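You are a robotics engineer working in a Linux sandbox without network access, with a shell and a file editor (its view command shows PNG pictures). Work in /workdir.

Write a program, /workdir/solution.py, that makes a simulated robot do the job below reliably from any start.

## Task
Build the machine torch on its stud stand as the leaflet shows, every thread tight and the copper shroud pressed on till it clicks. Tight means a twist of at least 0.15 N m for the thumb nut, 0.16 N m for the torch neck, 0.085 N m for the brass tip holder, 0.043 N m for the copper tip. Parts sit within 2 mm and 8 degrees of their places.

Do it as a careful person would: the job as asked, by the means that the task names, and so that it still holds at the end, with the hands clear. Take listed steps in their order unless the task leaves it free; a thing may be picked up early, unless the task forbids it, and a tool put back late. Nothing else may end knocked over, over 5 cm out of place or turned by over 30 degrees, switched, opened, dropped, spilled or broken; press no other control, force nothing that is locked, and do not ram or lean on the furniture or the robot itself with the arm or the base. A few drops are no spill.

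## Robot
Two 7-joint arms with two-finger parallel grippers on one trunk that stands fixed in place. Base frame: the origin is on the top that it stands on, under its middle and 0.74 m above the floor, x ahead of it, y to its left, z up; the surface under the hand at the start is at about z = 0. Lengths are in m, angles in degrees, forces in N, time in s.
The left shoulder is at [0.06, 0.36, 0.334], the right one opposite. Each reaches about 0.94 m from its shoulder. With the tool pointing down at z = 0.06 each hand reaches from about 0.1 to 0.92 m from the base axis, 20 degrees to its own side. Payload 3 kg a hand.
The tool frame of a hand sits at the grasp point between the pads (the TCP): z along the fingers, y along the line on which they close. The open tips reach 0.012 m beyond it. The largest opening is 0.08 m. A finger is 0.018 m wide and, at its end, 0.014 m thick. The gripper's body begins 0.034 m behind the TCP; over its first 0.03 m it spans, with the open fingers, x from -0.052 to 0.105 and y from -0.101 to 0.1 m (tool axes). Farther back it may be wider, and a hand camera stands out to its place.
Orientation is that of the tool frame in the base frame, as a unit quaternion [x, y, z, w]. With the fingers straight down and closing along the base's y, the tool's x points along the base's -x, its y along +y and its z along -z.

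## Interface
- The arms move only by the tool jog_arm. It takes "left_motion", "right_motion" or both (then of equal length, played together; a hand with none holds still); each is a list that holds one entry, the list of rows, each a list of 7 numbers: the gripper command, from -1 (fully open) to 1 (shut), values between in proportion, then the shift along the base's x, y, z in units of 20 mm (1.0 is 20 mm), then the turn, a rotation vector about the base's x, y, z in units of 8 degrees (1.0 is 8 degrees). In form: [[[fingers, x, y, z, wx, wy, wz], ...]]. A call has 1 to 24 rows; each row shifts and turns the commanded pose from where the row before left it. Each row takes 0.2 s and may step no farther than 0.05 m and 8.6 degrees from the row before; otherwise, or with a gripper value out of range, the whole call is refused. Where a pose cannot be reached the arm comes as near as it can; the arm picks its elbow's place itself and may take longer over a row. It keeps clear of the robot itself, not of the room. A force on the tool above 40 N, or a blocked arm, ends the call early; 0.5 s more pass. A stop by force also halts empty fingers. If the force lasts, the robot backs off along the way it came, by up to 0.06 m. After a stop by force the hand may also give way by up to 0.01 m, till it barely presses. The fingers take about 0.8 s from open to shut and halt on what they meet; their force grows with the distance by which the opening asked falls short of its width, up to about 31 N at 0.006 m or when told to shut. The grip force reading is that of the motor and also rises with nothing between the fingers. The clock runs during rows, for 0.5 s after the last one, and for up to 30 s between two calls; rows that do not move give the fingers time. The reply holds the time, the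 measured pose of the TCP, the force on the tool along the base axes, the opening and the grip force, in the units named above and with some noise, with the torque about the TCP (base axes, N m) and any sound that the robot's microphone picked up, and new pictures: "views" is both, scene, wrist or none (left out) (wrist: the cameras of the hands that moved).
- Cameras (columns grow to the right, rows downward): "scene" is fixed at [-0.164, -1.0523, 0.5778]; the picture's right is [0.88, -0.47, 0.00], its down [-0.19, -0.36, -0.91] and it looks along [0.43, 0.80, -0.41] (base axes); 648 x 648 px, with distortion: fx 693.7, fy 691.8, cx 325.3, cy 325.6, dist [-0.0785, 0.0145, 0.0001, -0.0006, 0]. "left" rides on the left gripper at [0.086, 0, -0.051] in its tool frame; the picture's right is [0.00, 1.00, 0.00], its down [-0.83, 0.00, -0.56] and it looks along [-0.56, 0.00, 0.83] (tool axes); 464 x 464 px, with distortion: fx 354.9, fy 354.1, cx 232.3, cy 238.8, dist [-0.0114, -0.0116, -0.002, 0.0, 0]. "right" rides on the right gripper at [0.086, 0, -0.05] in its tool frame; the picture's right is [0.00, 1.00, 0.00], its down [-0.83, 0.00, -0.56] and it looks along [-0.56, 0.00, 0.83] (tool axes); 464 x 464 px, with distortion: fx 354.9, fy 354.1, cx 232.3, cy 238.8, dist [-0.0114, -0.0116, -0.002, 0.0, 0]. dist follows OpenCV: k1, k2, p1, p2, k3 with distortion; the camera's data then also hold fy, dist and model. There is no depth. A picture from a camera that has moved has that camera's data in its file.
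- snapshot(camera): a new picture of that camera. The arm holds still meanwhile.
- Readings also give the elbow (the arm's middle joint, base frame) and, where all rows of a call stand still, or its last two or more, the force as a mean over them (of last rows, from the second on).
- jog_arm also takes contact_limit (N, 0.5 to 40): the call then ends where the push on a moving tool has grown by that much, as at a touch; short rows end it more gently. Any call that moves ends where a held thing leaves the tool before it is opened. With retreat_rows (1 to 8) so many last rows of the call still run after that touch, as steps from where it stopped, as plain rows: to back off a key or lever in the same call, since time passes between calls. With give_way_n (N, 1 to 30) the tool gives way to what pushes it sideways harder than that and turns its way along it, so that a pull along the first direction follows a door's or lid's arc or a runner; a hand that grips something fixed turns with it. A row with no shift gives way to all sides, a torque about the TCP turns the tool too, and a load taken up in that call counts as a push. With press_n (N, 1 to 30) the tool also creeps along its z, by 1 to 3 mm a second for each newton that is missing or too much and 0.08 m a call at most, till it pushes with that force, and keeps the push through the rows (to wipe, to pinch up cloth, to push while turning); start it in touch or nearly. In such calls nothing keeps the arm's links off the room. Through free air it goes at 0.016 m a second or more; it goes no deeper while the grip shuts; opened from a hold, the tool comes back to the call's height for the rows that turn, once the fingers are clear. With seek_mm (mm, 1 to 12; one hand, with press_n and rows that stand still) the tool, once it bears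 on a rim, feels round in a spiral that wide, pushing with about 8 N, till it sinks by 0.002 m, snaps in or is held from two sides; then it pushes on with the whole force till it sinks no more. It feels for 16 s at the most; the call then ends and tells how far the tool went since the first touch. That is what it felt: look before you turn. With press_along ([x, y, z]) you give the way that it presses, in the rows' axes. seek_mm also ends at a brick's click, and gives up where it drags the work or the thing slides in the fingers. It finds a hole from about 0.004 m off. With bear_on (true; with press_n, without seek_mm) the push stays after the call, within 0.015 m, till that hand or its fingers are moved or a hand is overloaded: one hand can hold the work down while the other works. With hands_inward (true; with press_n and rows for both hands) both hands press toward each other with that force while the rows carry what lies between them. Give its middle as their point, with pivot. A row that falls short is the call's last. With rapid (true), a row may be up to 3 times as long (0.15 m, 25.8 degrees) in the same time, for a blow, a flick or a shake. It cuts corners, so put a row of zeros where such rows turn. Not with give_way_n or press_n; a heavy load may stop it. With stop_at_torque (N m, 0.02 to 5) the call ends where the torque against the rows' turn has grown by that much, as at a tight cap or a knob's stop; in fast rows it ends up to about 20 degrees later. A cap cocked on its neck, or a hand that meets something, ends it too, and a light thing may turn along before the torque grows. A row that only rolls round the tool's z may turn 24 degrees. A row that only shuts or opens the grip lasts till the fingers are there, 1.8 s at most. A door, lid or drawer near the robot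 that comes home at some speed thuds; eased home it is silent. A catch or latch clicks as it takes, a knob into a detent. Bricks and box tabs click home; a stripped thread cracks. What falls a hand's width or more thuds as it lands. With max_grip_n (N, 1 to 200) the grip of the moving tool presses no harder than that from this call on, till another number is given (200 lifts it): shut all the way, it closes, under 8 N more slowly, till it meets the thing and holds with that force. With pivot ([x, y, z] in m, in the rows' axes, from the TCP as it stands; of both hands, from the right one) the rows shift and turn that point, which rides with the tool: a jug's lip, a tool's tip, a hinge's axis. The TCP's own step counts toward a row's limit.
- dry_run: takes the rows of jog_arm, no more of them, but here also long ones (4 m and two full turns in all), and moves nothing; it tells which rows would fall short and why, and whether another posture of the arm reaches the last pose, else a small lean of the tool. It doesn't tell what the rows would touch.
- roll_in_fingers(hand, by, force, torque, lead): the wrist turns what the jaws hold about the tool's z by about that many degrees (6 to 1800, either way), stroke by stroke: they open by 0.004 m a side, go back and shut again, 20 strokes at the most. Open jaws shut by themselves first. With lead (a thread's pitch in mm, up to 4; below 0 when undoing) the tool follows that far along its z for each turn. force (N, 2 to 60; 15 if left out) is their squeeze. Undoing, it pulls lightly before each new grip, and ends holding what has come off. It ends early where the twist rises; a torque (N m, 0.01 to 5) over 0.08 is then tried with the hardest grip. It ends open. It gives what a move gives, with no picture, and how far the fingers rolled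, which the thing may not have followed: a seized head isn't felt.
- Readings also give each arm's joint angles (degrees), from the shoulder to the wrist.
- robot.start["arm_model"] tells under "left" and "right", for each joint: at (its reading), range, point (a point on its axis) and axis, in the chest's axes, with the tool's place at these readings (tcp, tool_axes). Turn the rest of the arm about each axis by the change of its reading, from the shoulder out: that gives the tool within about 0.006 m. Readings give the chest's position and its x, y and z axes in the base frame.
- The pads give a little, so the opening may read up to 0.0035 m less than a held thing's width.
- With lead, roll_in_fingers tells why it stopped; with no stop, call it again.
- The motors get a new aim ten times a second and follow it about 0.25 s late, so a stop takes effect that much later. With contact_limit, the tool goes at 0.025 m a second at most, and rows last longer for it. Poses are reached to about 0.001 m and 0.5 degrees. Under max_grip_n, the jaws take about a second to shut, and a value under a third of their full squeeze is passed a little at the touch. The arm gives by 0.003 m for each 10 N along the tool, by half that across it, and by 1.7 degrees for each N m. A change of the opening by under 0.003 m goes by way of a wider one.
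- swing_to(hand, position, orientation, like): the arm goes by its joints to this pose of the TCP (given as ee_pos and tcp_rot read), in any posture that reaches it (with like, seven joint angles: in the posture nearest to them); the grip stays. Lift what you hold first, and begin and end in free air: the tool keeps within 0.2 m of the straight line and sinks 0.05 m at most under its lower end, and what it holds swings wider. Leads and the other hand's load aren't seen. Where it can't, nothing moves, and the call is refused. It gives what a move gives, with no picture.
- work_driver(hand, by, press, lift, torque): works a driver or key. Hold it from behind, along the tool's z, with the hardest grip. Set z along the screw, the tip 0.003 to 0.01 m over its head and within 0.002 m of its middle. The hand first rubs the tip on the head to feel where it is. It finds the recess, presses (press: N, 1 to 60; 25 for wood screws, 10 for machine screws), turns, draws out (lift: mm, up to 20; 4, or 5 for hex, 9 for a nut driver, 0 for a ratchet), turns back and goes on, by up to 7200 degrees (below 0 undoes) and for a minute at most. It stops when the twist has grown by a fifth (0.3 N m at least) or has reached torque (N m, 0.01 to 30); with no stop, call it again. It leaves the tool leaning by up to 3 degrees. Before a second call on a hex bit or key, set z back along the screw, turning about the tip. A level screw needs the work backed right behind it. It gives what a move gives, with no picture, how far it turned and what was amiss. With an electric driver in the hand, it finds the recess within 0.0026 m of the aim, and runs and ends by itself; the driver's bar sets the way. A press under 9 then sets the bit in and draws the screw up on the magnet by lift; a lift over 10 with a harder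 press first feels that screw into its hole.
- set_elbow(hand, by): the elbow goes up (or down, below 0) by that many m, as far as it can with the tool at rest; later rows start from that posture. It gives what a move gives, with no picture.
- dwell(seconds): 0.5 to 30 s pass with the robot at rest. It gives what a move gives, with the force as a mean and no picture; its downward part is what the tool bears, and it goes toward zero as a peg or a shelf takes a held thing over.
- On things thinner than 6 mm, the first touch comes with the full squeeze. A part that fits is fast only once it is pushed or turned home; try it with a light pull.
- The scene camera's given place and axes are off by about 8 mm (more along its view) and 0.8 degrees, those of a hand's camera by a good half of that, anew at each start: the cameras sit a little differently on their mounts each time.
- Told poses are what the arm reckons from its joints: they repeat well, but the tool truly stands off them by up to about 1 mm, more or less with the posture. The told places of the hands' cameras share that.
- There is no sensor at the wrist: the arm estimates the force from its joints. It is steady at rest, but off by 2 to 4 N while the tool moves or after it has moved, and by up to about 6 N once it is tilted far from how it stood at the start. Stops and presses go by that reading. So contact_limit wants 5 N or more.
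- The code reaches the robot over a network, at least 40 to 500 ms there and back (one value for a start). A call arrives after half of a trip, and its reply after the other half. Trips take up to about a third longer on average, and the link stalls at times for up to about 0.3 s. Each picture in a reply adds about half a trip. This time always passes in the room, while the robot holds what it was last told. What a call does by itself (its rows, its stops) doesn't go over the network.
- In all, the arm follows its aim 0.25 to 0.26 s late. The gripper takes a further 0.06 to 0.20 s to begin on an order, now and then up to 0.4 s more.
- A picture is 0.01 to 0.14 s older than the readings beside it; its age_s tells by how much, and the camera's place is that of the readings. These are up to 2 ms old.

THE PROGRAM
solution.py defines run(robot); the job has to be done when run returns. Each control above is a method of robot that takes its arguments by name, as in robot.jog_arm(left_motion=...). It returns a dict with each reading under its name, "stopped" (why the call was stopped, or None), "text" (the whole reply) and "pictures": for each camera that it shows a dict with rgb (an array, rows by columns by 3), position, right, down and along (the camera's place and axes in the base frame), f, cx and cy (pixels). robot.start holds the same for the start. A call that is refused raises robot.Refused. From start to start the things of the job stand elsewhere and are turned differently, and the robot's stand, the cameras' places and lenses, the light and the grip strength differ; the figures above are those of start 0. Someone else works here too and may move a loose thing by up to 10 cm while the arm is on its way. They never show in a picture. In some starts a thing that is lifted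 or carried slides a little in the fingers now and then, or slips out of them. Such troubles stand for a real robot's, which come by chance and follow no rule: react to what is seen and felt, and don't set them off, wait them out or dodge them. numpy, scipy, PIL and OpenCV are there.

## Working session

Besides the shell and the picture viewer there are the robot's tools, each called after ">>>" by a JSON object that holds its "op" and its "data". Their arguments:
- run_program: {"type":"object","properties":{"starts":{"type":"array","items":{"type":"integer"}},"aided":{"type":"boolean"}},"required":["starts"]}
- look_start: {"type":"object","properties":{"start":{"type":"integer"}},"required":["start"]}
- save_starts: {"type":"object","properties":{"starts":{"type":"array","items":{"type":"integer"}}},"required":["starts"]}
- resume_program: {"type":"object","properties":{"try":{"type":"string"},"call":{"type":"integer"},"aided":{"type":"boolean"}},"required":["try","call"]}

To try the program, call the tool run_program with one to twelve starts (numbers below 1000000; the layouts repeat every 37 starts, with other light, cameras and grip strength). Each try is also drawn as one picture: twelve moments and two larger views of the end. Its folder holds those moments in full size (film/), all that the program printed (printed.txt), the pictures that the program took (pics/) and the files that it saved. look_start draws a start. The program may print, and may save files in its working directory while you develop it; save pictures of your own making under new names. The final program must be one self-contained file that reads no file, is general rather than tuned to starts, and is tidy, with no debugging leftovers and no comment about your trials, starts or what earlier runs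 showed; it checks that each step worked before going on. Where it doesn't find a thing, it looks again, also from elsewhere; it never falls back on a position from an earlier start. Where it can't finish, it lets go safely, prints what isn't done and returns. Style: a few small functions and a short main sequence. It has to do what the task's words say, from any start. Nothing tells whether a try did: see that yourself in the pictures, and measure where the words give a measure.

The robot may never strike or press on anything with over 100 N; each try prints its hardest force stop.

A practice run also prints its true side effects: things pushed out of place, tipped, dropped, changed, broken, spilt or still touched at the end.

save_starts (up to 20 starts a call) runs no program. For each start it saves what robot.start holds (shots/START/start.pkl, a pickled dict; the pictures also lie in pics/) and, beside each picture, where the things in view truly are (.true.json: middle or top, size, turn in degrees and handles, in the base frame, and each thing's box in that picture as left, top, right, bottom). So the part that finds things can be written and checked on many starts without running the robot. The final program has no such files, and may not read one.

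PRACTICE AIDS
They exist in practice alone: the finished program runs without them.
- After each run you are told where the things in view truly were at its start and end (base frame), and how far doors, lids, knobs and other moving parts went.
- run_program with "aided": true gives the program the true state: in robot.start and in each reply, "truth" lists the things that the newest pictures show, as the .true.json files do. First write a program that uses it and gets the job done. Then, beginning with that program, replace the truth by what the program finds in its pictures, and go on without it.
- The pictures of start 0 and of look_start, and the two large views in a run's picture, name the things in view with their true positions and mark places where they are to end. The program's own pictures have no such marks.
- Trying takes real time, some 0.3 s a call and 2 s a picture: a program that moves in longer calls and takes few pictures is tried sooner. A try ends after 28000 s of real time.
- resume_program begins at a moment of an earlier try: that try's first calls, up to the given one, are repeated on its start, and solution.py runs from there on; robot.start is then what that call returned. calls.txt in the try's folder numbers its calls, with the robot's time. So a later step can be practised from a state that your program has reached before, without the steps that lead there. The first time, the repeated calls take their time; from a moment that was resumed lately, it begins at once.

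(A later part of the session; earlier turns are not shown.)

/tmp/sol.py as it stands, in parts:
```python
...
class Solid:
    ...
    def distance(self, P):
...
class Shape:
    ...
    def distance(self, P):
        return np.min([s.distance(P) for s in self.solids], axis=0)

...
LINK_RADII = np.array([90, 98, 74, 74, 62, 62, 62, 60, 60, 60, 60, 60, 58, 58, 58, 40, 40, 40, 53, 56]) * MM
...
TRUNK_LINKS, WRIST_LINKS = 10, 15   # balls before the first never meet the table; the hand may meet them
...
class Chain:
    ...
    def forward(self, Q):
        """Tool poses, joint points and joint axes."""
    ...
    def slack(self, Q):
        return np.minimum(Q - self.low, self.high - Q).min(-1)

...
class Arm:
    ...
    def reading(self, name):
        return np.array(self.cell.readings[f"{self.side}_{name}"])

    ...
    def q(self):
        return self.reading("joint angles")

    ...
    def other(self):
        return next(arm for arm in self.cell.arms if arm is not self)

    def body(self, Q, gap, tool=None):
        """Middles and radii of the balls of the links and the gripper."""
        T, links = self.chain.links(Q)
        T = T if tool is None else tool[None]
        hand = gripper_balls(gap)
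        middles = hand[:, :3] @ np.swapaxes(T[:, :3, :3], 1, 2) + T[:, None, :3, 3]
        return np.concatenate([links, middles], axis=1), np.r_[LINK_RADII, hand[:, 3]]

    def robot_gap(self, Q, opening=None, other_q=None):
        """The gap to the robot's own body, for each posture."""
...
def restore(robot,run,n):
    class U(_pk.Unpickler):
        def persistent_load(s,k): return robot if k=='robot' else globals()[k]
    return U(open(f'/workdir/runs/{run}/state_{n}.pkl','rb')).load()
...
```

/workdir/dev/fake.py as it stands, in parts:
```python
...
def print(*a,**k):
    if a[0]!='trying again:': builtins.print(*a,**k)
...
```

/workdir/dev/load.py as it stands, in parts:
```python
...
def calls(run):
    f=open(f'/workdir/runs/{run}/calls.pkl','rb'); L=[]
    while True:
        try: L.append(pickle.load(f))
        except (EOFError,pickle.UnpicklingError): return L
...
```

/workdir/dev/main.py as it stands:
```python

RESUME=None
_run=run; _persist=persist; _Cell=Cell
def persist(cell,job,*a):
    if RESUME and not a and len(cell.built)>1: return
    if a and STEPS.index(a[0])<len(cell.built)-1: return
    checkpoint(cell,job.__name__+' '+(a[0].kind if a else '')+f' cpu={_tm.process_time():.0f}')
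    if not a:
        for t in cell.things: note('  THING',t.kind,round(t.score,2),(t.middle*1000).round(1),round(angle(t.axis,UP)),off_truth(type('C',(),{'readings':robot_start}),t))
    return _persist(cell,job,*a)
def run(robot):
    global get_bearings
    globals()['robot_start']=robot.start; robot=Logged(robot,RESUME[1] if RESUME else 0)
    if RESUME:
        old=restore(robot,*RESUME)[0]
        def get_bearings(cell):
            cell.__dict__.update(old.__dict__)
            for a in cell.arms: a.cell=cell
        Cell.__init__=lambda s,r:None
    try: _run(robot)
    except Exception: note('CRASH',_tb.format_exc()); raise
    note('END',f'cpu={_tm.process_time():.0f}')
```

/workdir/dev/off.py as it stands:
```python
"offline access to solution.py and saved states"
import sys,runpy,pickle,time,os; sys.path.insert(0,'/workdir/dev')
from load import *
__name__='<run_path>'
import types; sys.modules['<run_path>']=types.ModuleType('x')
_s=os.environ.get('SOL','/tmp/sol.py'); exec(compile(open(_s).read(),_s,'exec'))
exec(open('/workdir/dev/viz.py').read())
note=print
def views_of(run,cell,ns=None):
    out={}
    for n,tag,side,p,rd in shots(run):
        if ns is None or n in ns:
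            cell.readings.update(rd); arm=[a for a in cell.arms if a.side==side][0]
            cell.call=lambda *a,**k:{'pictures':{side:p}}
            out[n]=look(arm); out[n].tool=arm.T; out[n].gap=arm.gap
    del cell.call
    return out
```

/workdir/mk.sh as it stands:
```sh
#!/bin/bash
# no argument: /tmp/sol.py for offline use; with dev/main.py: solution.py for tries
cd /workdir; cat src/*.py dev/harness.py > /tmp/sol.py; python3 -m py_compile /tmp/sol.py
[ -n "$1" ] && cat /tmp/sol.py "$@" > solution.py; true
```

```bash
cd /workdir; ./mk.sh; cat > dev/refus.py <<'EOF'
exec(open('/workdir/dev/off.py').read())
import glob
rows=[]
for run in sorted(os.path.basename(r) for r in glob.glob('/workdir/runs/02[678]_*')):
    C={c[3]:c for c in calls(run)}
    states=sorted(int(f.split('_')[-1][:-4]) for f in glob.glob(f'/workdir/runs/{run}/state_*.pkl'))
    cell=None; n=0; rd={}
    seen=set()
    for l in open(f'/workdir/runs/{run}/log.txt'):
        m=re.match(r'#(\d+|-) .*?swing_to (left|right)\[(.*?)\]',l)
        if m and cell is not None:
            arm=cell.arms[m.group(2)=='right']; goal=np.array([float(v) for v in m.group(3).split(',')])
            ref=m.group(1)=='-'
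            key=(m.group(2),tuple(goal[:6]//3),tuple(arm.q[:6]//3))
            if key not in seen:
                seen.add(key)
                arm.opening=arm.gap; arm.other.opening=arm.other.gap
                Q=np.linspace(arm.q,goal,12)
                P,r=arm.body(Q,arm.gap)
                d=cell.distance(P[:,TRUNK_LINKS:],(),0.15)-r[TRUNK_LINKS:]
                nl=len(LINK_RADII)-TRUNK_LINKS
                T=arm.chain.forward(Q)[0]
                rows.append(dict(run=run,n=n,ref=ref,side=arm.side,goal=goal,q=arm.q,link=d[:,:nl].min(1),hand=d[:,nl:].min(1),rob=arm.robot_gap(Q),z=T[:,2,3],p=T[:,:3,3],slack=arm.chain.slack(Q),force=float(arm.reading('grasp_force'))))
        m=re.match(r'#(\d+) ',l)
        if m:
            n=int(m.group(1)); rd.update({k:v for k,v in C[n][2].items() if k!='pictures'})
            if cell is not None: cell.readings.update(rd)
        if l.startswith('CHECKPOINT'):
            cell=restore(None,run,int(l.split()[-1]))[0]
pickle.dump(rows,open('/tmp/refus.pkl','wb'))
EOF
time python3 dev/refus.py; cat > /tmp/r2.py <<'EOF'
import pickle,numpy as np
np.set_printoptions(precision=0,suppress=True,linewidth=220)
R=pickle.load(open('/tmp/refus.pkl','rb'))
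print(len(R))
f=lambda a:f'{a[0]*1000:4.0f}{a.min()*1000:4.0f}{a[-1]*1000:4.0f}'
for r in R:
    if r['ref']: print(r['run'][4:],r['n'],r['side'][0],r['q'],r['goal'],'link',f(r['link']),'hand',f(r['hand']),'rob',f(r['rob']),'z',f(r['z']),'F',r['force'])
A=[r for r in R if not r['ref']]
for k in ('link','hand','rob'):
    for nm,g in (('start',lambda a:a[0]),('min',lambda a:a.min()),('end',lambda a:a[-1])):
        print(k,nm,np.sort([g(r[k])*1000 for r in A])[[0,1,2,3,5,8,12,20,30,50,80]])
EOF
python3 /tmp/r2.py
```

```text
3057
start24 230 r [  48.   14.   14.  112.  -20.   48. -157.] [  51.   61.   32.   77.  -38.   30. -176.] link   90  90  90 hand  103  33  33 rob  121  21  21 z  265  84  84 F 0.1
start24 232 r [  42.   46.   40.   70.  -46.   70. -166.] [  35.   79.   64.   74.  -77.   47. -164.] link   90  90  90 hand  103  28  28 rob   78  13  13 z  276  86  86 F 0.1
start24 260 l [  -6.    6.  -35.  157. -155.  -27.   21.] [  30.    4.  -19.  160. -157.   30.    8.] link   90  90  90 hand   74  39  45 rob   50  50  99 z  110  74  91 F 15.2
start24 258 l [ -13.   14.  -32.  159. -139.  -22.    2.] [ 20.   7. -13. 157. -76.  -1.  29.] link   90  90  90 hand   37  35  60 rob   50  50 199 z   72  70  99 F 23.5
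start24 258 l [ -13.   14.  -32.  159. -139.  -22.    2.] [ 20.   7. -13. 158. -74.  -2.  19.] link   90  90  90 hand   37  35  58 rob   50  50 193 z   72  71  97 F 23.5
start24 258 l [ -13.   14.  -32.  159. -139.  -22.    2.] [ 11.  10. -22. 155. -91.  -3. -51.] link   90  90  90 hand   37  34  57 rob   50  50 200 z   72  69  84 F 23.5
start24 258 l [ -13.   14.  -32.  159. -139.  -22.    2.] [ -1.   9.   7. 154. -69.   6. -75.] link   90  90  90 hand   37  34  56 rob   50  50 221 z   72  67  93 F 23.5
start24 258 l [ -13.   14.  -32.  159. -139.  -22.    2.] [ -5.   7.  11. 157. -76.  -1.  29.] link   90  90  90 hand   37  35  65 rob   50  50 195 z   72  70 103 F 23.5
start39 493 r [ -46.   12.    8.  156. -142.  -13. -117.] [ -13.  -17.  -13.  135. -108.   -8.  -91.] link   90  90  90 hand   18  18 103 rob   88  88 182 z   72  72 434 F 24.3
start39 501 r [ -46.   12.    7.  156. -142.  -13. -117.] [ -13.  -17.  -13.  135. -109.   -9.  -98.] link   90  90  90 hand   18  18 103 rob   89  89 183 z   72  72 433 F 23.9
start39 503 r [ -46.   12.    7.  156. -142.  -13. -117.] [ -16.  -14.  -12.  137. -109.  -13. -100.] link   90  90  90 hand   18  18 103 rob   89  89 176 z   72  72 389 F 24.8
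start39 807 l [  65.   14.   -2.   79.    0.   87. -194.] [  71.   64.    0.   44.    0.   72. -186.] link   90  90  90 hand  103  46  46 rob  122  38  38 z  476 151 151 F 0.2
start39 809 l [  65.   37.   -0.   53.   -0.   90. -192.] [  71.   64.    0.   44.    0.   72. -186.] link   90  90  90 hand  103  46  46 rob   73  38  38 z  413 151 151 F 0.0
start39 826 l [60. 14.  4. 79. -1. 87. 80.] [71. 64.  0. 44.  0. 73. 86.] link   90  90  90 hand  103  43  43 rob  126  38  38 z  477 150 150 F 0.0
start39 828 l [64. 36.  1. 54. -0. 90. 80.] [71. 64.  0. 44.  0. 73. 86.] link   90  90  90 hand  103  43  43 rob   77  38  38 z  413 150 150 F 0.0
start39 844 l [63. 14.  1. 79. -0. 87. 40.] [71. 64.  0. 44.  0. 73. 48.] link   90  90  90 hand  103  44  44 rob  124  38  38 z  478 150 150 F 0.0
start39 846 l [63. 37.  3. 53. -2. 90. 42.] [71. 64.  0. 44.  0. 73. 48.] link   90  90  90 hand  103  44  44 rob   78  38  38 z  413 150 150 F 0.1
start39 863 l [ 66.  39.   2.  62.  -2.  79. -29.] [ 71.  64.   0.  44.   0.  72. -26.] link   90  90  90 hand  103  46  46 rob   67  38  38 z  331 151 151 F 0.0
start39 864 l [ 62.  23.   3.  67.  -1.  90. -32.] [ 71.  64.   0.  44.   0.  72. -26.] link   90  90  90 hand  103  46  46 rob  102  38  38 z  470 151 151 F 0.1
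start39 880 l [  64.   14.   -0.   79.   -0.   87. -142.] [  71.   64.    0.   44.    0.   73. -135.] link   90  90  90 hand  103  44  44 rob  123  38  38 z  479 150 150 F 0.0
start39 882 l [  65.   37.   -1.   53.    0.   90. -141.] [  71.   64.    0.   44.    0.   73. -135.] link   90  90  90 hand  103  44  44 rob   73  38  38 z  414 150 150 F 0.2
start39 900 l [  64.   39.    4.   62.   -3.   79. -166.] [  71.   64.    0.   44.    0.   72. -163.] link   90  90  90 hand  103  46  46 rob   70  38  38 z  332 151 151 F 0.1
start39 901 l [  60.   23.    6.   67.   -2.   90. -169.] [  71.   64.    0.   44.    0.   72. -163.] link   90  90  90 hand  103  46  46 rob  107  38  38 z  472 151 151 F 0.0
start39 917 l [66. 39.  2. 62. -1. 80. 80.] [71. 64.  0. 44.  0. 72. 83.] link   90  90  90 hand  103  46  46 rob   64  38  38 z  331 151 151 F 0.1
start39 918 l [62. 23.  2. 67. -1. 91. 76.] [71. 64.  0. 44.  0. 72. 83.] link   90  90  90 hand  103  46  46 rob  101  38  38 z  471 151 151 F 0.1
start40 938 l [  75.   18.    3.  130.  -11.   22. -152.] [  80.   26.   -1.  126.  -10.   19. -152.] link   90  90  90 hand   84  39  39 rob   41  19  19 z  133  91  91 F 0.1
start40 939 l [  69.   -8.    4.  140.   -3.   38. -165.] [  80.   26.   -1.  126.  -10.   19. -152.] link   90  90  90 hand  103  39  39 rob   86  19  19 z  272  91  91 F 0.1
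start43 592 r [ -62.   13.   52.  151.  153.  -23. -129.] [-23.   6.  35. 153. 102.  -5. -83.] link   90  90  90 hand   73  57  89 rob   80  80 186 z  100  98 119 F 27.2
start43 865 l [ 39.  17.  26. 129. -12.  36. -53.] [  77.   23.    0.  116.    3.   41. -105.] link   90  90  90 hand   50  50  57 rob  148  13  13 z  145 144 150 F 0.1
start43 866 l [ 32. -10.  26. 136.   5.  53. -72.] [  77.   23.    0.  116.    3.   41. -105.] link   90  90  90 hand  103  57  57 rob  146  13  13 z  285 150 150 F 0.0
start43 1013 l [  54.    1.    8.  136.   -0.   43. -193.] [ 74.  41.   0.  92.   2.  46. -77.] link   90  90  90 hand   46  43  64 rob  142  24  24 z  213 111 111 F 0.0
start43 1015 l [  65.   11.   -1.  115.    2.   54. -139.] [ 74.  41.   0.  92.   2.  46. -77.] link   90  90  90 hand  103  64  64 rob   99  24  24 z  267 111 111 F 0.0
start43 1016 l [  61.   -7.   -2.  115.    2.   71. -144.] [ 75.  41.  -1.  92.   3.  46. -78.] link   90  90  90 hand  103  64  64 rob  162  22  22 z  407 111 111 F 0.0
start43 1018 l [  65.   13.   -2.   98.    1.   69. -113.] [ 75.  41.  -1.  92.   3.  46. -78.] link   90  90  90 hand  103  64  64 rob  125  22  22 z  356 111 111 F 0.1
start43 1019 l [  61.   -0.   -2.   95.    1.   85. -118.] [  74.   42.    0.   90.    2.   48. -107.] link   90  90  90 hand  103  64  64 rob  156  24  24 z  495 111 111 F 0.0
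start43 1020 l [  57.   -3.   -4.   77.    1.  106. -123.] [  74.   42.    0.   90.    2.   48. -107.] link   90  90  90 hand  103  64  64 rob  187  24  24 z  635 111 111 F 0.0
start43 1022 l [  64.   23.   -2.   72.    1.   86. -132.] [  74.   43.    0.   89.    2.   49. -137.] link   90  90  90 hand  103  58  58 rob  100  23  23 z  436 105 105 F 0.1
start43 1023 l [  60.   15.   -2.   62.    1.  104. -136.] [  74.   43.    0.   89.    2.   49. -137.] link   90  90  90 hand  103  58  58 rob  128  23  23 z  576 105 105 F 0.1
start43 1026 l [  51.   21.   -2.   64.    5.   89. -160.] [  75.   44.    0.   88.    1.   50. -166.] link   90  90  90 hand  103  41  41 rob  143   9   9 z  516  98  98 F 0.1
start43 1028 l [  58.   34.    1.   61.    2.   83. -163.] [  75.   44.    0.   88.    1.   50. -166.] link   90  90  90 hand  103  41  41 rob  100   9   9 z  390  98  98 F 0.1
start43 1048 l [ 65.  -5.  -0. 110.   0.  75. -76.] [ 75.  41.   0.  92.   0.  47. -66.] link   90  90  90 hand  103  62  62 rob  136  14  14 z  428 110 110 F 0.1
start43 1050 l [ 67.  14.  -0.  95.  -0.  71. -73.] [ 75.  41.   0.  92.   0.  47. -66.] link   90  90  90 hand  103  62  62 rob  117  14  14 z  365 110 110 F 0.0
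start43 1051 l [ 63.   2.  -1.  91.  -1.  88. -78.] [ 75.  40.   0.  95.   1.  43. -16.] link   90  90  90 hand  103  47  47 rob  142  14  14 z  504 106 106 F 0.0
start43 1052 l [ 59.  -1.  -2.  73.  -1. 108. -84.] [ 75.  40.   0.  95.   1.  43. -16.] link   90  90  90 hand  103  47  47 rob  174  14  14 z  645 106 106 F 0.1
start43 1054 l [ 63.  24.   1.  70.  -1.  85. -51.] [ 75.  40.   0.  95.   1.  43. -16.] link   90  90  90 hand  103  47  47 rob   99  14  14 z  439 106 106 F 0.1
start43 1055 l [ 59.  16.   1.  61.  -1. 102. -56.] [ 75.  40.   0.  95.   1.  43. -16.] link   90  90  90 hand  103  47  47 rob  125  14  14 z  577 106 106 F 0.1
start43 1059 l [ 73.  41.   2.  94.  -0.  44. -45.] [  74.   43.    0.   89.    2.   49. -137.] link   90  90  90 hand   57  57  58 rob   23  23  27 z  104 104 105 F 0.0
start43 1060 l [ 68.  17.   3. 110.   0.  52. -49.] [  74.   43.    0.   89.    2.   49. -137.] link   90  90  90 hand  103  58  58 rob   79  27  27 z  243 105 105 F 0.0
start43 1064 l [  56.   14.  -10.   73.    6.   88. -143.] [  75.   44.    0.   88.    1.   50. -166.] link   90  90  90 hand  103  41  41 rob  147  12  12 z  537  98  98 F 0.2
start43 1065 l [  50.   15.  -10.   47.    8.  112. -146.] [  75.   44.    0.   88.    1.   50. -166.] link   90  90  90 hand  103  41  41 rob  160  12  12 z  676  98  98 F 0.2
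start44 217 r [  61.   16.    7.  133.    1.   25. -113.] [  79.   31.    0.  116.    5.   22. -195.] link   90  90  90 hand   50  41  41 rob   64  13  13 z  128  99  99 F 0.0
start44 218 r [  56.  -10.    6.  141.    6.   44. -122.] [  79.   31.    0.  116.    5.   22. -195.] link   90  90  90 hand  103  41  41 rob   82  13  13 z  267  99  99 F 0.1
start44 220 r [  54.    5.   12.  125.  -16.   47. -148.] [  46.   37.   32.  114.  -36.   27. -168.] link   90  90  90 hand  103  40  40 rob   73  14  14 z  258  97  97 F 0.0
start44 222 r [  46.   11.   23.  120.  -22.   46. -164.] [  46.   37.   32.  114.  -36.   27. -168.] link   90  90  90 hand  103  40  40 rob   71  14  14 z  244  97  97 F 0.0
start44 440 l [ -48.    9.   -2.  165. -129.  -13.   28.] [-15.   7.  -1. 159. -85.   4. -40.] link   90  90  90 hand   35  32  53 rob   40  40 170 z   71  69  80 F 21.6
start44 441 l [ -21.   -3.   -7.  155. -159.  -28.   82.] [   3.   -1.   -5.  153. -105.   -5.   -4.] link   90  90  90 hand  102  98  99 rob   78  78 192 z  152 151 163 F 22.0
start44 442 l [ -21.   -3.   -7.  155. -159.  -28.   81.] [   3.   -1.   -4.  153. -107.   -5.   -8.] link   90  90  90 hand  102  98 100 rob   77  77 188 z  152 151 161 F 22.1
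start44 450 l [ -22.   -2.   -8.  155. -159.  -28.   80.] [-11.   0.  -6. 157. -92. -13.  13.] link   90  90  90 hand  103  99 103 rob   77  77 187 z  151 151 160 F 22.3
start44 452 l [ -22.   -2.   -8.  155. -159.  -28.   80.] [ -13.    1.   -5.  155. -109.  -10.  -12.] link   90  90  90 hand  103  98 102 rob   77  77 175 z  151 143 143 F 22.3
start44 454 l [ -22.   -2.   -8.  155. -159.  -28.   80.] [ -13.    1.   -5.  156. -101.  -10.    0.] link   90  90  90 hand  103  99 103 rob   77  77 180 z  151 144 144 F 21.5
start44 457 l [ -21.    3.    2.  159. -106.  -15.   63.] [  4.   8. -12. 164. -53.  -3.  46.] link   90  90  90 hand   77  45  45 rob  146 146 150 z  125  74  74 F 22.2
start44 459 l [ -19.    3.    6.  153. -103.  -16.   80.] [  4.   8. -12. 164. -53.  -3.  46.] link   90  90  90 hand  103  45  45 rob  178 150 150 z  155  74  74 F 21.8
start44 460 l [ -17.   -3.    5.  148. -131.  -22.  109.] [ -9.   0.   2. 152. -78.  -7.  26.] link   90  90  90 hand  103 103 103 rob  178 178 225 z  194 189 189 F 22.1
start44 461 l [ -17.   -3.    5.  148. -132.  -22.  110.] [ -9.   0.   2. 151. -79.  -7.  26.] link   90  90  90 hand  103 103 103 rob  178 178 229 z  194 194 194 F 21.8
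start44 462 l [ -17.   -2.    5.  148. -131.  -22.  110.] [ -6.   2.   2. 155. -66.  -5.  12.] link   90  90  90 hand  103 100 100 rob  178 178 218 z  194 160 160 F 22.1
start44 466 l [ -17.   -2.    5.  148. -131.  -22.  110.] [-32.   3.  25. 155. -80.  -4.  22.] link   90  90  90 hand  103 103 103 rob  178 173 182 z  194 145 145 F 22.5
start44 468 l [ -17.   -2.    5.  148. -131.  -22.  110.] [-35.   4.  27. 154. -83.  -4.  24.] link   90  90  90 hand  103 103 103 rob  178 173 181 z  194 144 144 F 21.7
start44 472 l [ -17.   -2.    5.  148. -131.  -22.  110.] [-10.   0.   3. 151. -83.  -6.  20.] link   90  90  90 hand  103 103 103 rob  178 178 223 z  194 189 189 F 22.3
start44 474 l [ -17.   -2.    5.  148. -131.  -22.  110.] [ -7.   2.   2. 153. -65.   2. -35.] link   90  90  90 hand  103  95  95 rob  178 178 229 z  194 158 158 F 22.5
start44 478 l [ -17.   -2.    5.  148. -131.  -22.  110.] [-32.   3.  25. 153. -67.   1. -19.] link   90  90  90 hand  103 103 103 rob  178 178 208 z  194 155 155 F 22.3
start44 480 l [ -17.   -2.    5.  148. -131.  -22.  110.] [  5.   1. -11. 151. -79.  -6.  16.] link   90  90  90 hand  103 102 102 rob  178 178 234 z  194 184 184 F 21.7
start44 482 l [ -17.   -2.    5.  148. -131.  -22.  110.] [ -7.   1.   2. 156. -66.  -6. 101.] link   90  90  90 hand  103  78  78 rob  178 178 213 z  194 164 164 F 22.1
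start44 488 l [ -17.   -2.    5.  148. -131.  -22.  110.] [-30.   2.  22. 156. -77.  -5.  49.] link   90  90  90 hand  103 103 103 rob  178 174 184 z  194 149 149 F 21.8
start44 490 l [ -17.   -2.    5.  148. -131.  -22.  110.] [-34.   3.  25. 155. -80.  -4.  51.] link   90  90  90 hand  103 103 103 rob  178 173 182 z  194 145 145 F 22.6
start44 735 l [ 44.   0.  24. 121.  11.  63.  62.] [ 76.  36.   0. 105.  14.  43.  66.] link   90  90  90 hand  103  42  42 rob   79  16  16 z  308  84  84 F 0.1
start44 737 l [ 55.  10.  12. 111.  13.  63.  61.] [ 76.  36.   0. 105.  14.  43.  66.] link   90  90  90 hand  103  42  42 rob   69  16  16 z  297  84  84 F 0.0
start44 740 l [  69.    5.    5.  132.    4.   33. -199.] [  79.   31.    0.  118.    5.   21. -195.] link   90  90  90 hand  103  40  40 rob   34  24  24 z  227  87  87 F 0.0
start44 741 l [  65.  -17.    2.  134.    6.   53. -205.] [  79.   31.    0.  118.    5.   21. -195.] link   90  90  90 hand  103  40  40 rob  131  24  24 z  367  87  87 F 0.1
start44 778 l [58. 13. -9. 82. 12. 85. -9.] [76. 49.  0. 80.  8. 58. 41.] link   90  90  90 hand  103  44  44 rob  143  10  10 z  463  86  86 F 0.1
start44 779 l [ 53.   8. -10.  69.  12. 104. -10.] [76. 49.  0. 80.  8. 58. 41.] link   90  90  90 hand  103  44  44 rob  166  10  10 z  603  86  86 F 0.0
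start44 781 l [ 61.  26.  -4.  70.   8.  84. -43.] [ 76.  39.   0.  94.   2.  46. -76.] link   90  90  90 hand  103  76  76 rob  105   6   6 z  413 121 121 F 0.1
start44 782 l [ 57.  17.  -4.  64.   7. 100. -46.] [ 76.  39.   0.  94.   2.  46. -76.] link   90  90  90 hand  103  76  76 rob  133   6   6 z  552 121 121 F 0.0
start44 783 l [ 54.  19.  -4.  47.   8. 115. -47.] [ 51.  55.  34.  79. -23.  61.  57.] link   90  90  90 hand  103  49  49 rob  140  14  14 z  632  91  91 F 0.1
start44 785 l [ 54.  19.  -4.  47.   8. 115. -47.] [72. 60.  0. 60. 15. 77. 37.] link   90  90  90 hand  103  60  60 rob  140  31  31 z  632  82  82 F 0.0
start44 787 l [ 54.  19.  -4.  47.   8. 115. -47.] [71. 50.  1. 80. 24. 60. 57.] link   90  90  90 hand  103  54  54 rob  140  14  14 z  632  81  81 F 0.0
start44 808 l [ 41.  52.  38.  93. -12.  44. -85.] [ 41.  52.  38.  93. -12.  44.  -5.] link   90  90  90 hand   62  53  53 rob   65  15  15 z   87  84  84 F 0.1
start44 809 l [ 22.  28.  50. 110.  -2.  52. -91.] [ 41.  52.  38.  93. -12.  44.  -5.] link   90  90  90 hand  103  53  53 rob   87  15  15 z  228  84  84 F 0.0
start45 735 l [ 43.  18.  28. 127. -50.  82. -96.] [ 53.  34.  43. 129. -99. 111. -26.] link   90  90  90 hand   39  31 100 rob   89  26  26 z  175 172 194 F 27.7
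start45 737 l [ 47.  18.  33. 131. -72.  98. -68.] [  57.   46.   38.  124. -103.  114.  -20.] link   90  90  90 hand   84  43  46 rob   83  35  35 z  229 118 118 F 26.8
start45 740 l [  64.   -9.   -4.  151. -108.   33. -127.] [  87.   15.  -32.  154. -150.  -16. -153.] link   90  90  90 hand  102  50  51 rob   77  21  70 z  234  64  64 F 27.2
start53 763 l [  29.   19.   50.   80.  -14.   88. -111.] [  62.   67.   35.   45.  -33.   75. -102.] link   90  90  90 hand  103  51  51 rob  150  13  13 z  472 157 157 F 0.0
start53 765 l [  42.   40.   44.   55.  -23.   91. -110.] [  62.   67.   35.   45.  -33.   75. -102.] link   90  90  90 hand  103  51  51 rob  129  13  13 z  431 157 157 F 0.0
start53 781 l [ 28.  19.  51.  80. -14.  88. -97.] [ 61.  67.  35.  46. -33.  75. -88.] link   90  90  90 hand  103  43  43 rob  151  21  21 z  474 150 150 F 0.0
start53 783 l [ 42.  39.  42.  56. -20.  91. -97.] [ 61.  67.  35.  46. -33.  75. -88.] link   90  90  90 hand  103  43  43 rob  129  21  21 z  433 150 150 F 0.1
start53 819 l [  42.   39.   43.   55.  -21.   91. -105.] [ 62.  67.  35.  45. -33.  75. -97.] link   90  90  90 hand  103  51  51 rob  127  13  13 z  435 157 157 F 0.1
start53 853 l [  27.   19.   52.   81.  -15.   88. -116.] [  62.   68.   35.   44.  -33.   75. -108.] link   90  90  90 hand  103  45  45 rob  150  18  18 z  471 150 150 F 0.1
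start53 855 l [  42.   40.   43.   56.  -21.   90. -116.] [  62.   68.   35.   44.  -33.   75. -108.] link   90  90  90 hand  103  45  45 rob  129  18  18 z  433 150 150 F 0.1
start53 872 l [ 35.  35.  37.  56. -30.  91.  64.] [ 61.  67.  35.  46. -33.  75. 100.] link   90  90  90 hand  103  43  43 rob  157  22  22 z  467 150 150 F 0.0
start53 873 l [ 35.  29.  36.  41. -28. 108.  56.] [ 61.  67.  35.  46. -33.  75. 100.] link   90  90  90 hand  103  43  43 rob  152  22  22 z  607 150 150 F 0.0
start54 107 r [ 64.   4.   4. 114.  -0.  62. -22.] [ 74.  39.   0.  96.   0.  45. -16.] link   90  90  90 hand  103  57  57 rob   58  17  17 z  329 108 108 F 0.0
start54 109 r [ 72.  32.   1. 102.  -1.  47. -16.] [ 74.  39.   0.  96.   0.  45. -16.] link   90  90  90 hand  100  57  57 rob   33  16  16 z  149 108 108 F 0.1
start54 117 r [ 68.   9.   1. 113.  -0.  57. -21.] [ 74.  39.   0.  96.   0.  45. -16.] link   90  90  90 hand  103  57  57 rob   57  16  16 z  289 108 108 F 0.1
start54 129 l [-51.   3.  17. 150. -98.   4. -82.] [ -34.   -1.   30.  166. -146.  -19. -127.] link   90  90  90 hand  103  52  52 rob  194  22  22 z  147 107 107 F 0.1
start54 131 l [ -24.  -18.   15.  166.  -86.    4. -132.] [ -34.   -1.   30.  166. -146.  -19. -127.] link   90  90  90 hand  103  52  52 rob  127  22  22 z  188 107 107 F 0.0
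start54 145 r [ 65.  -7.  -1. 112.  -0.  75. -26.] [ 74.  39.   0.  96.   0.  45. -16.] link   90  90  90 hand  103  57  57 rob   79  16  16 z  429 108 108 F 0.1
start54 159 l [-51.   4.  16. 150. -97.   5. -84.] [ -39.    1.   35.  166. -146.  -17. -127.] link   90  90  90 hand  103  46  46 rob  197  22  22 z  140 100 100 F 0.1
start54 161 l [ -28.  -16.   19.  166.  -86.    4. -132.] [ -39.    1.   35.  166. -146.  -17. -127.] link   90  90  90 hand  103  46  46 rob  124  22  22 z  175 100 100 F 0.1
start54 175 r [ 64.  -7.   0. 113.   0.  75. -26.] [ 74.  39.   0.  96.   0.  45. -16.] link   90  90  90 hand  103  57  57 rob   79  18  18 z  428 108 108 F 0.0
start54 184 r [ 72.  32.   1. 102.  -1.  47. -16.] [ 74.  39.   0.  96.   0.  45. -16.] link   90  90  90 hand  101  57  57 rob   34  18  18 z  150 108 108 F 0.0
start54 197 l [-53.   3.  18. 150. -98.   4. -83.] [ -36.    0.   31.  166. -146.  -18. -128.] link   90  90  90 hand  103  48  48 rob  193  22  22 z  146 103 103 F 0.0
start54 199 l [ -26.  -17.   17.  166.  -87.    4. -131.] [ -36.    0.   31.  166. -146.  -18. -128.] link   90  90  90 hand  103  48  48 rob  126  22  22 z  185 103 103 F 0.0
start70 496 l [ 52.   6.  -7. 136.  39. 100. -87.] [ 23.  33.   1. 136.  81. 132. -62.] link   90  90  90 hand   90  30  30 rob  157 155 176 z  247 246 260 F 23.8
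start70 497 l [ 45.  -8. -12. 129.  32. 120. -81.] [ 23.  33.   1. 136.  81. 132. -62.] link   90  90  90 hand  103  30  30 rob  212 176 176 z  387 260 260 F 24.6
start70 498 l [ 34. -10. -13. 110.  29. 143. -79.] [ 29.  34.   1. 128.  97. 145. -91.] link   90  90  90 hand  103  92  92 rob  229 200 200 z  527 332 332 F 24.1
start70 500 l [ 28.  18.  -9. 102.  65. 157. -84.] [ 29.  34.   1. 128.  97. 145. -91.] link   90  90  90 hand   99  85  92 rob  226 200 200 z  501 332 332 F 24.4
start70 501 l [ 21.  10. -12.  99.  89. 169. -54.] [ 31.  20.  -9. 132. 107. 161. -91.] link   90  90  90 hand   85  85 103 rob  243 192 192 z  641 464 464 F 23.9
link start [31. 32. 39. 43. 52. 64. 67. 76. 87. 90. 90.]
link min [31. 32. 39. 43. 46. 52. 63. 68. 76. 87. 90.]
link end [46. 46. 52. 63. 64. 67. 69. 86. 90. 90. 90.]
hand start [-39. -18.   0.   6.   7.  13.  16.  19.  20.  22.  24.]
hand min [-39. -18.  -1.   1.   7.  13.  14.  16.  18.  20.  21.]
hand end [14. 15. 15. 16. 17. 17. 18. 20. 21. 23. 24.]
rob start [12. 12. 13. 13. 14. 16. 17. 20. 21. 24. 27.]
rob min [11. 12. 12. 12. 12. 14. 14. 16. 17. 20. 22.]
rob end [11. 12. 12. 12. 14. 15. 16. 18. 20. 22. 26.]
real	0m31.486s
user	0m22.895s
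sys	0m2.078s
```

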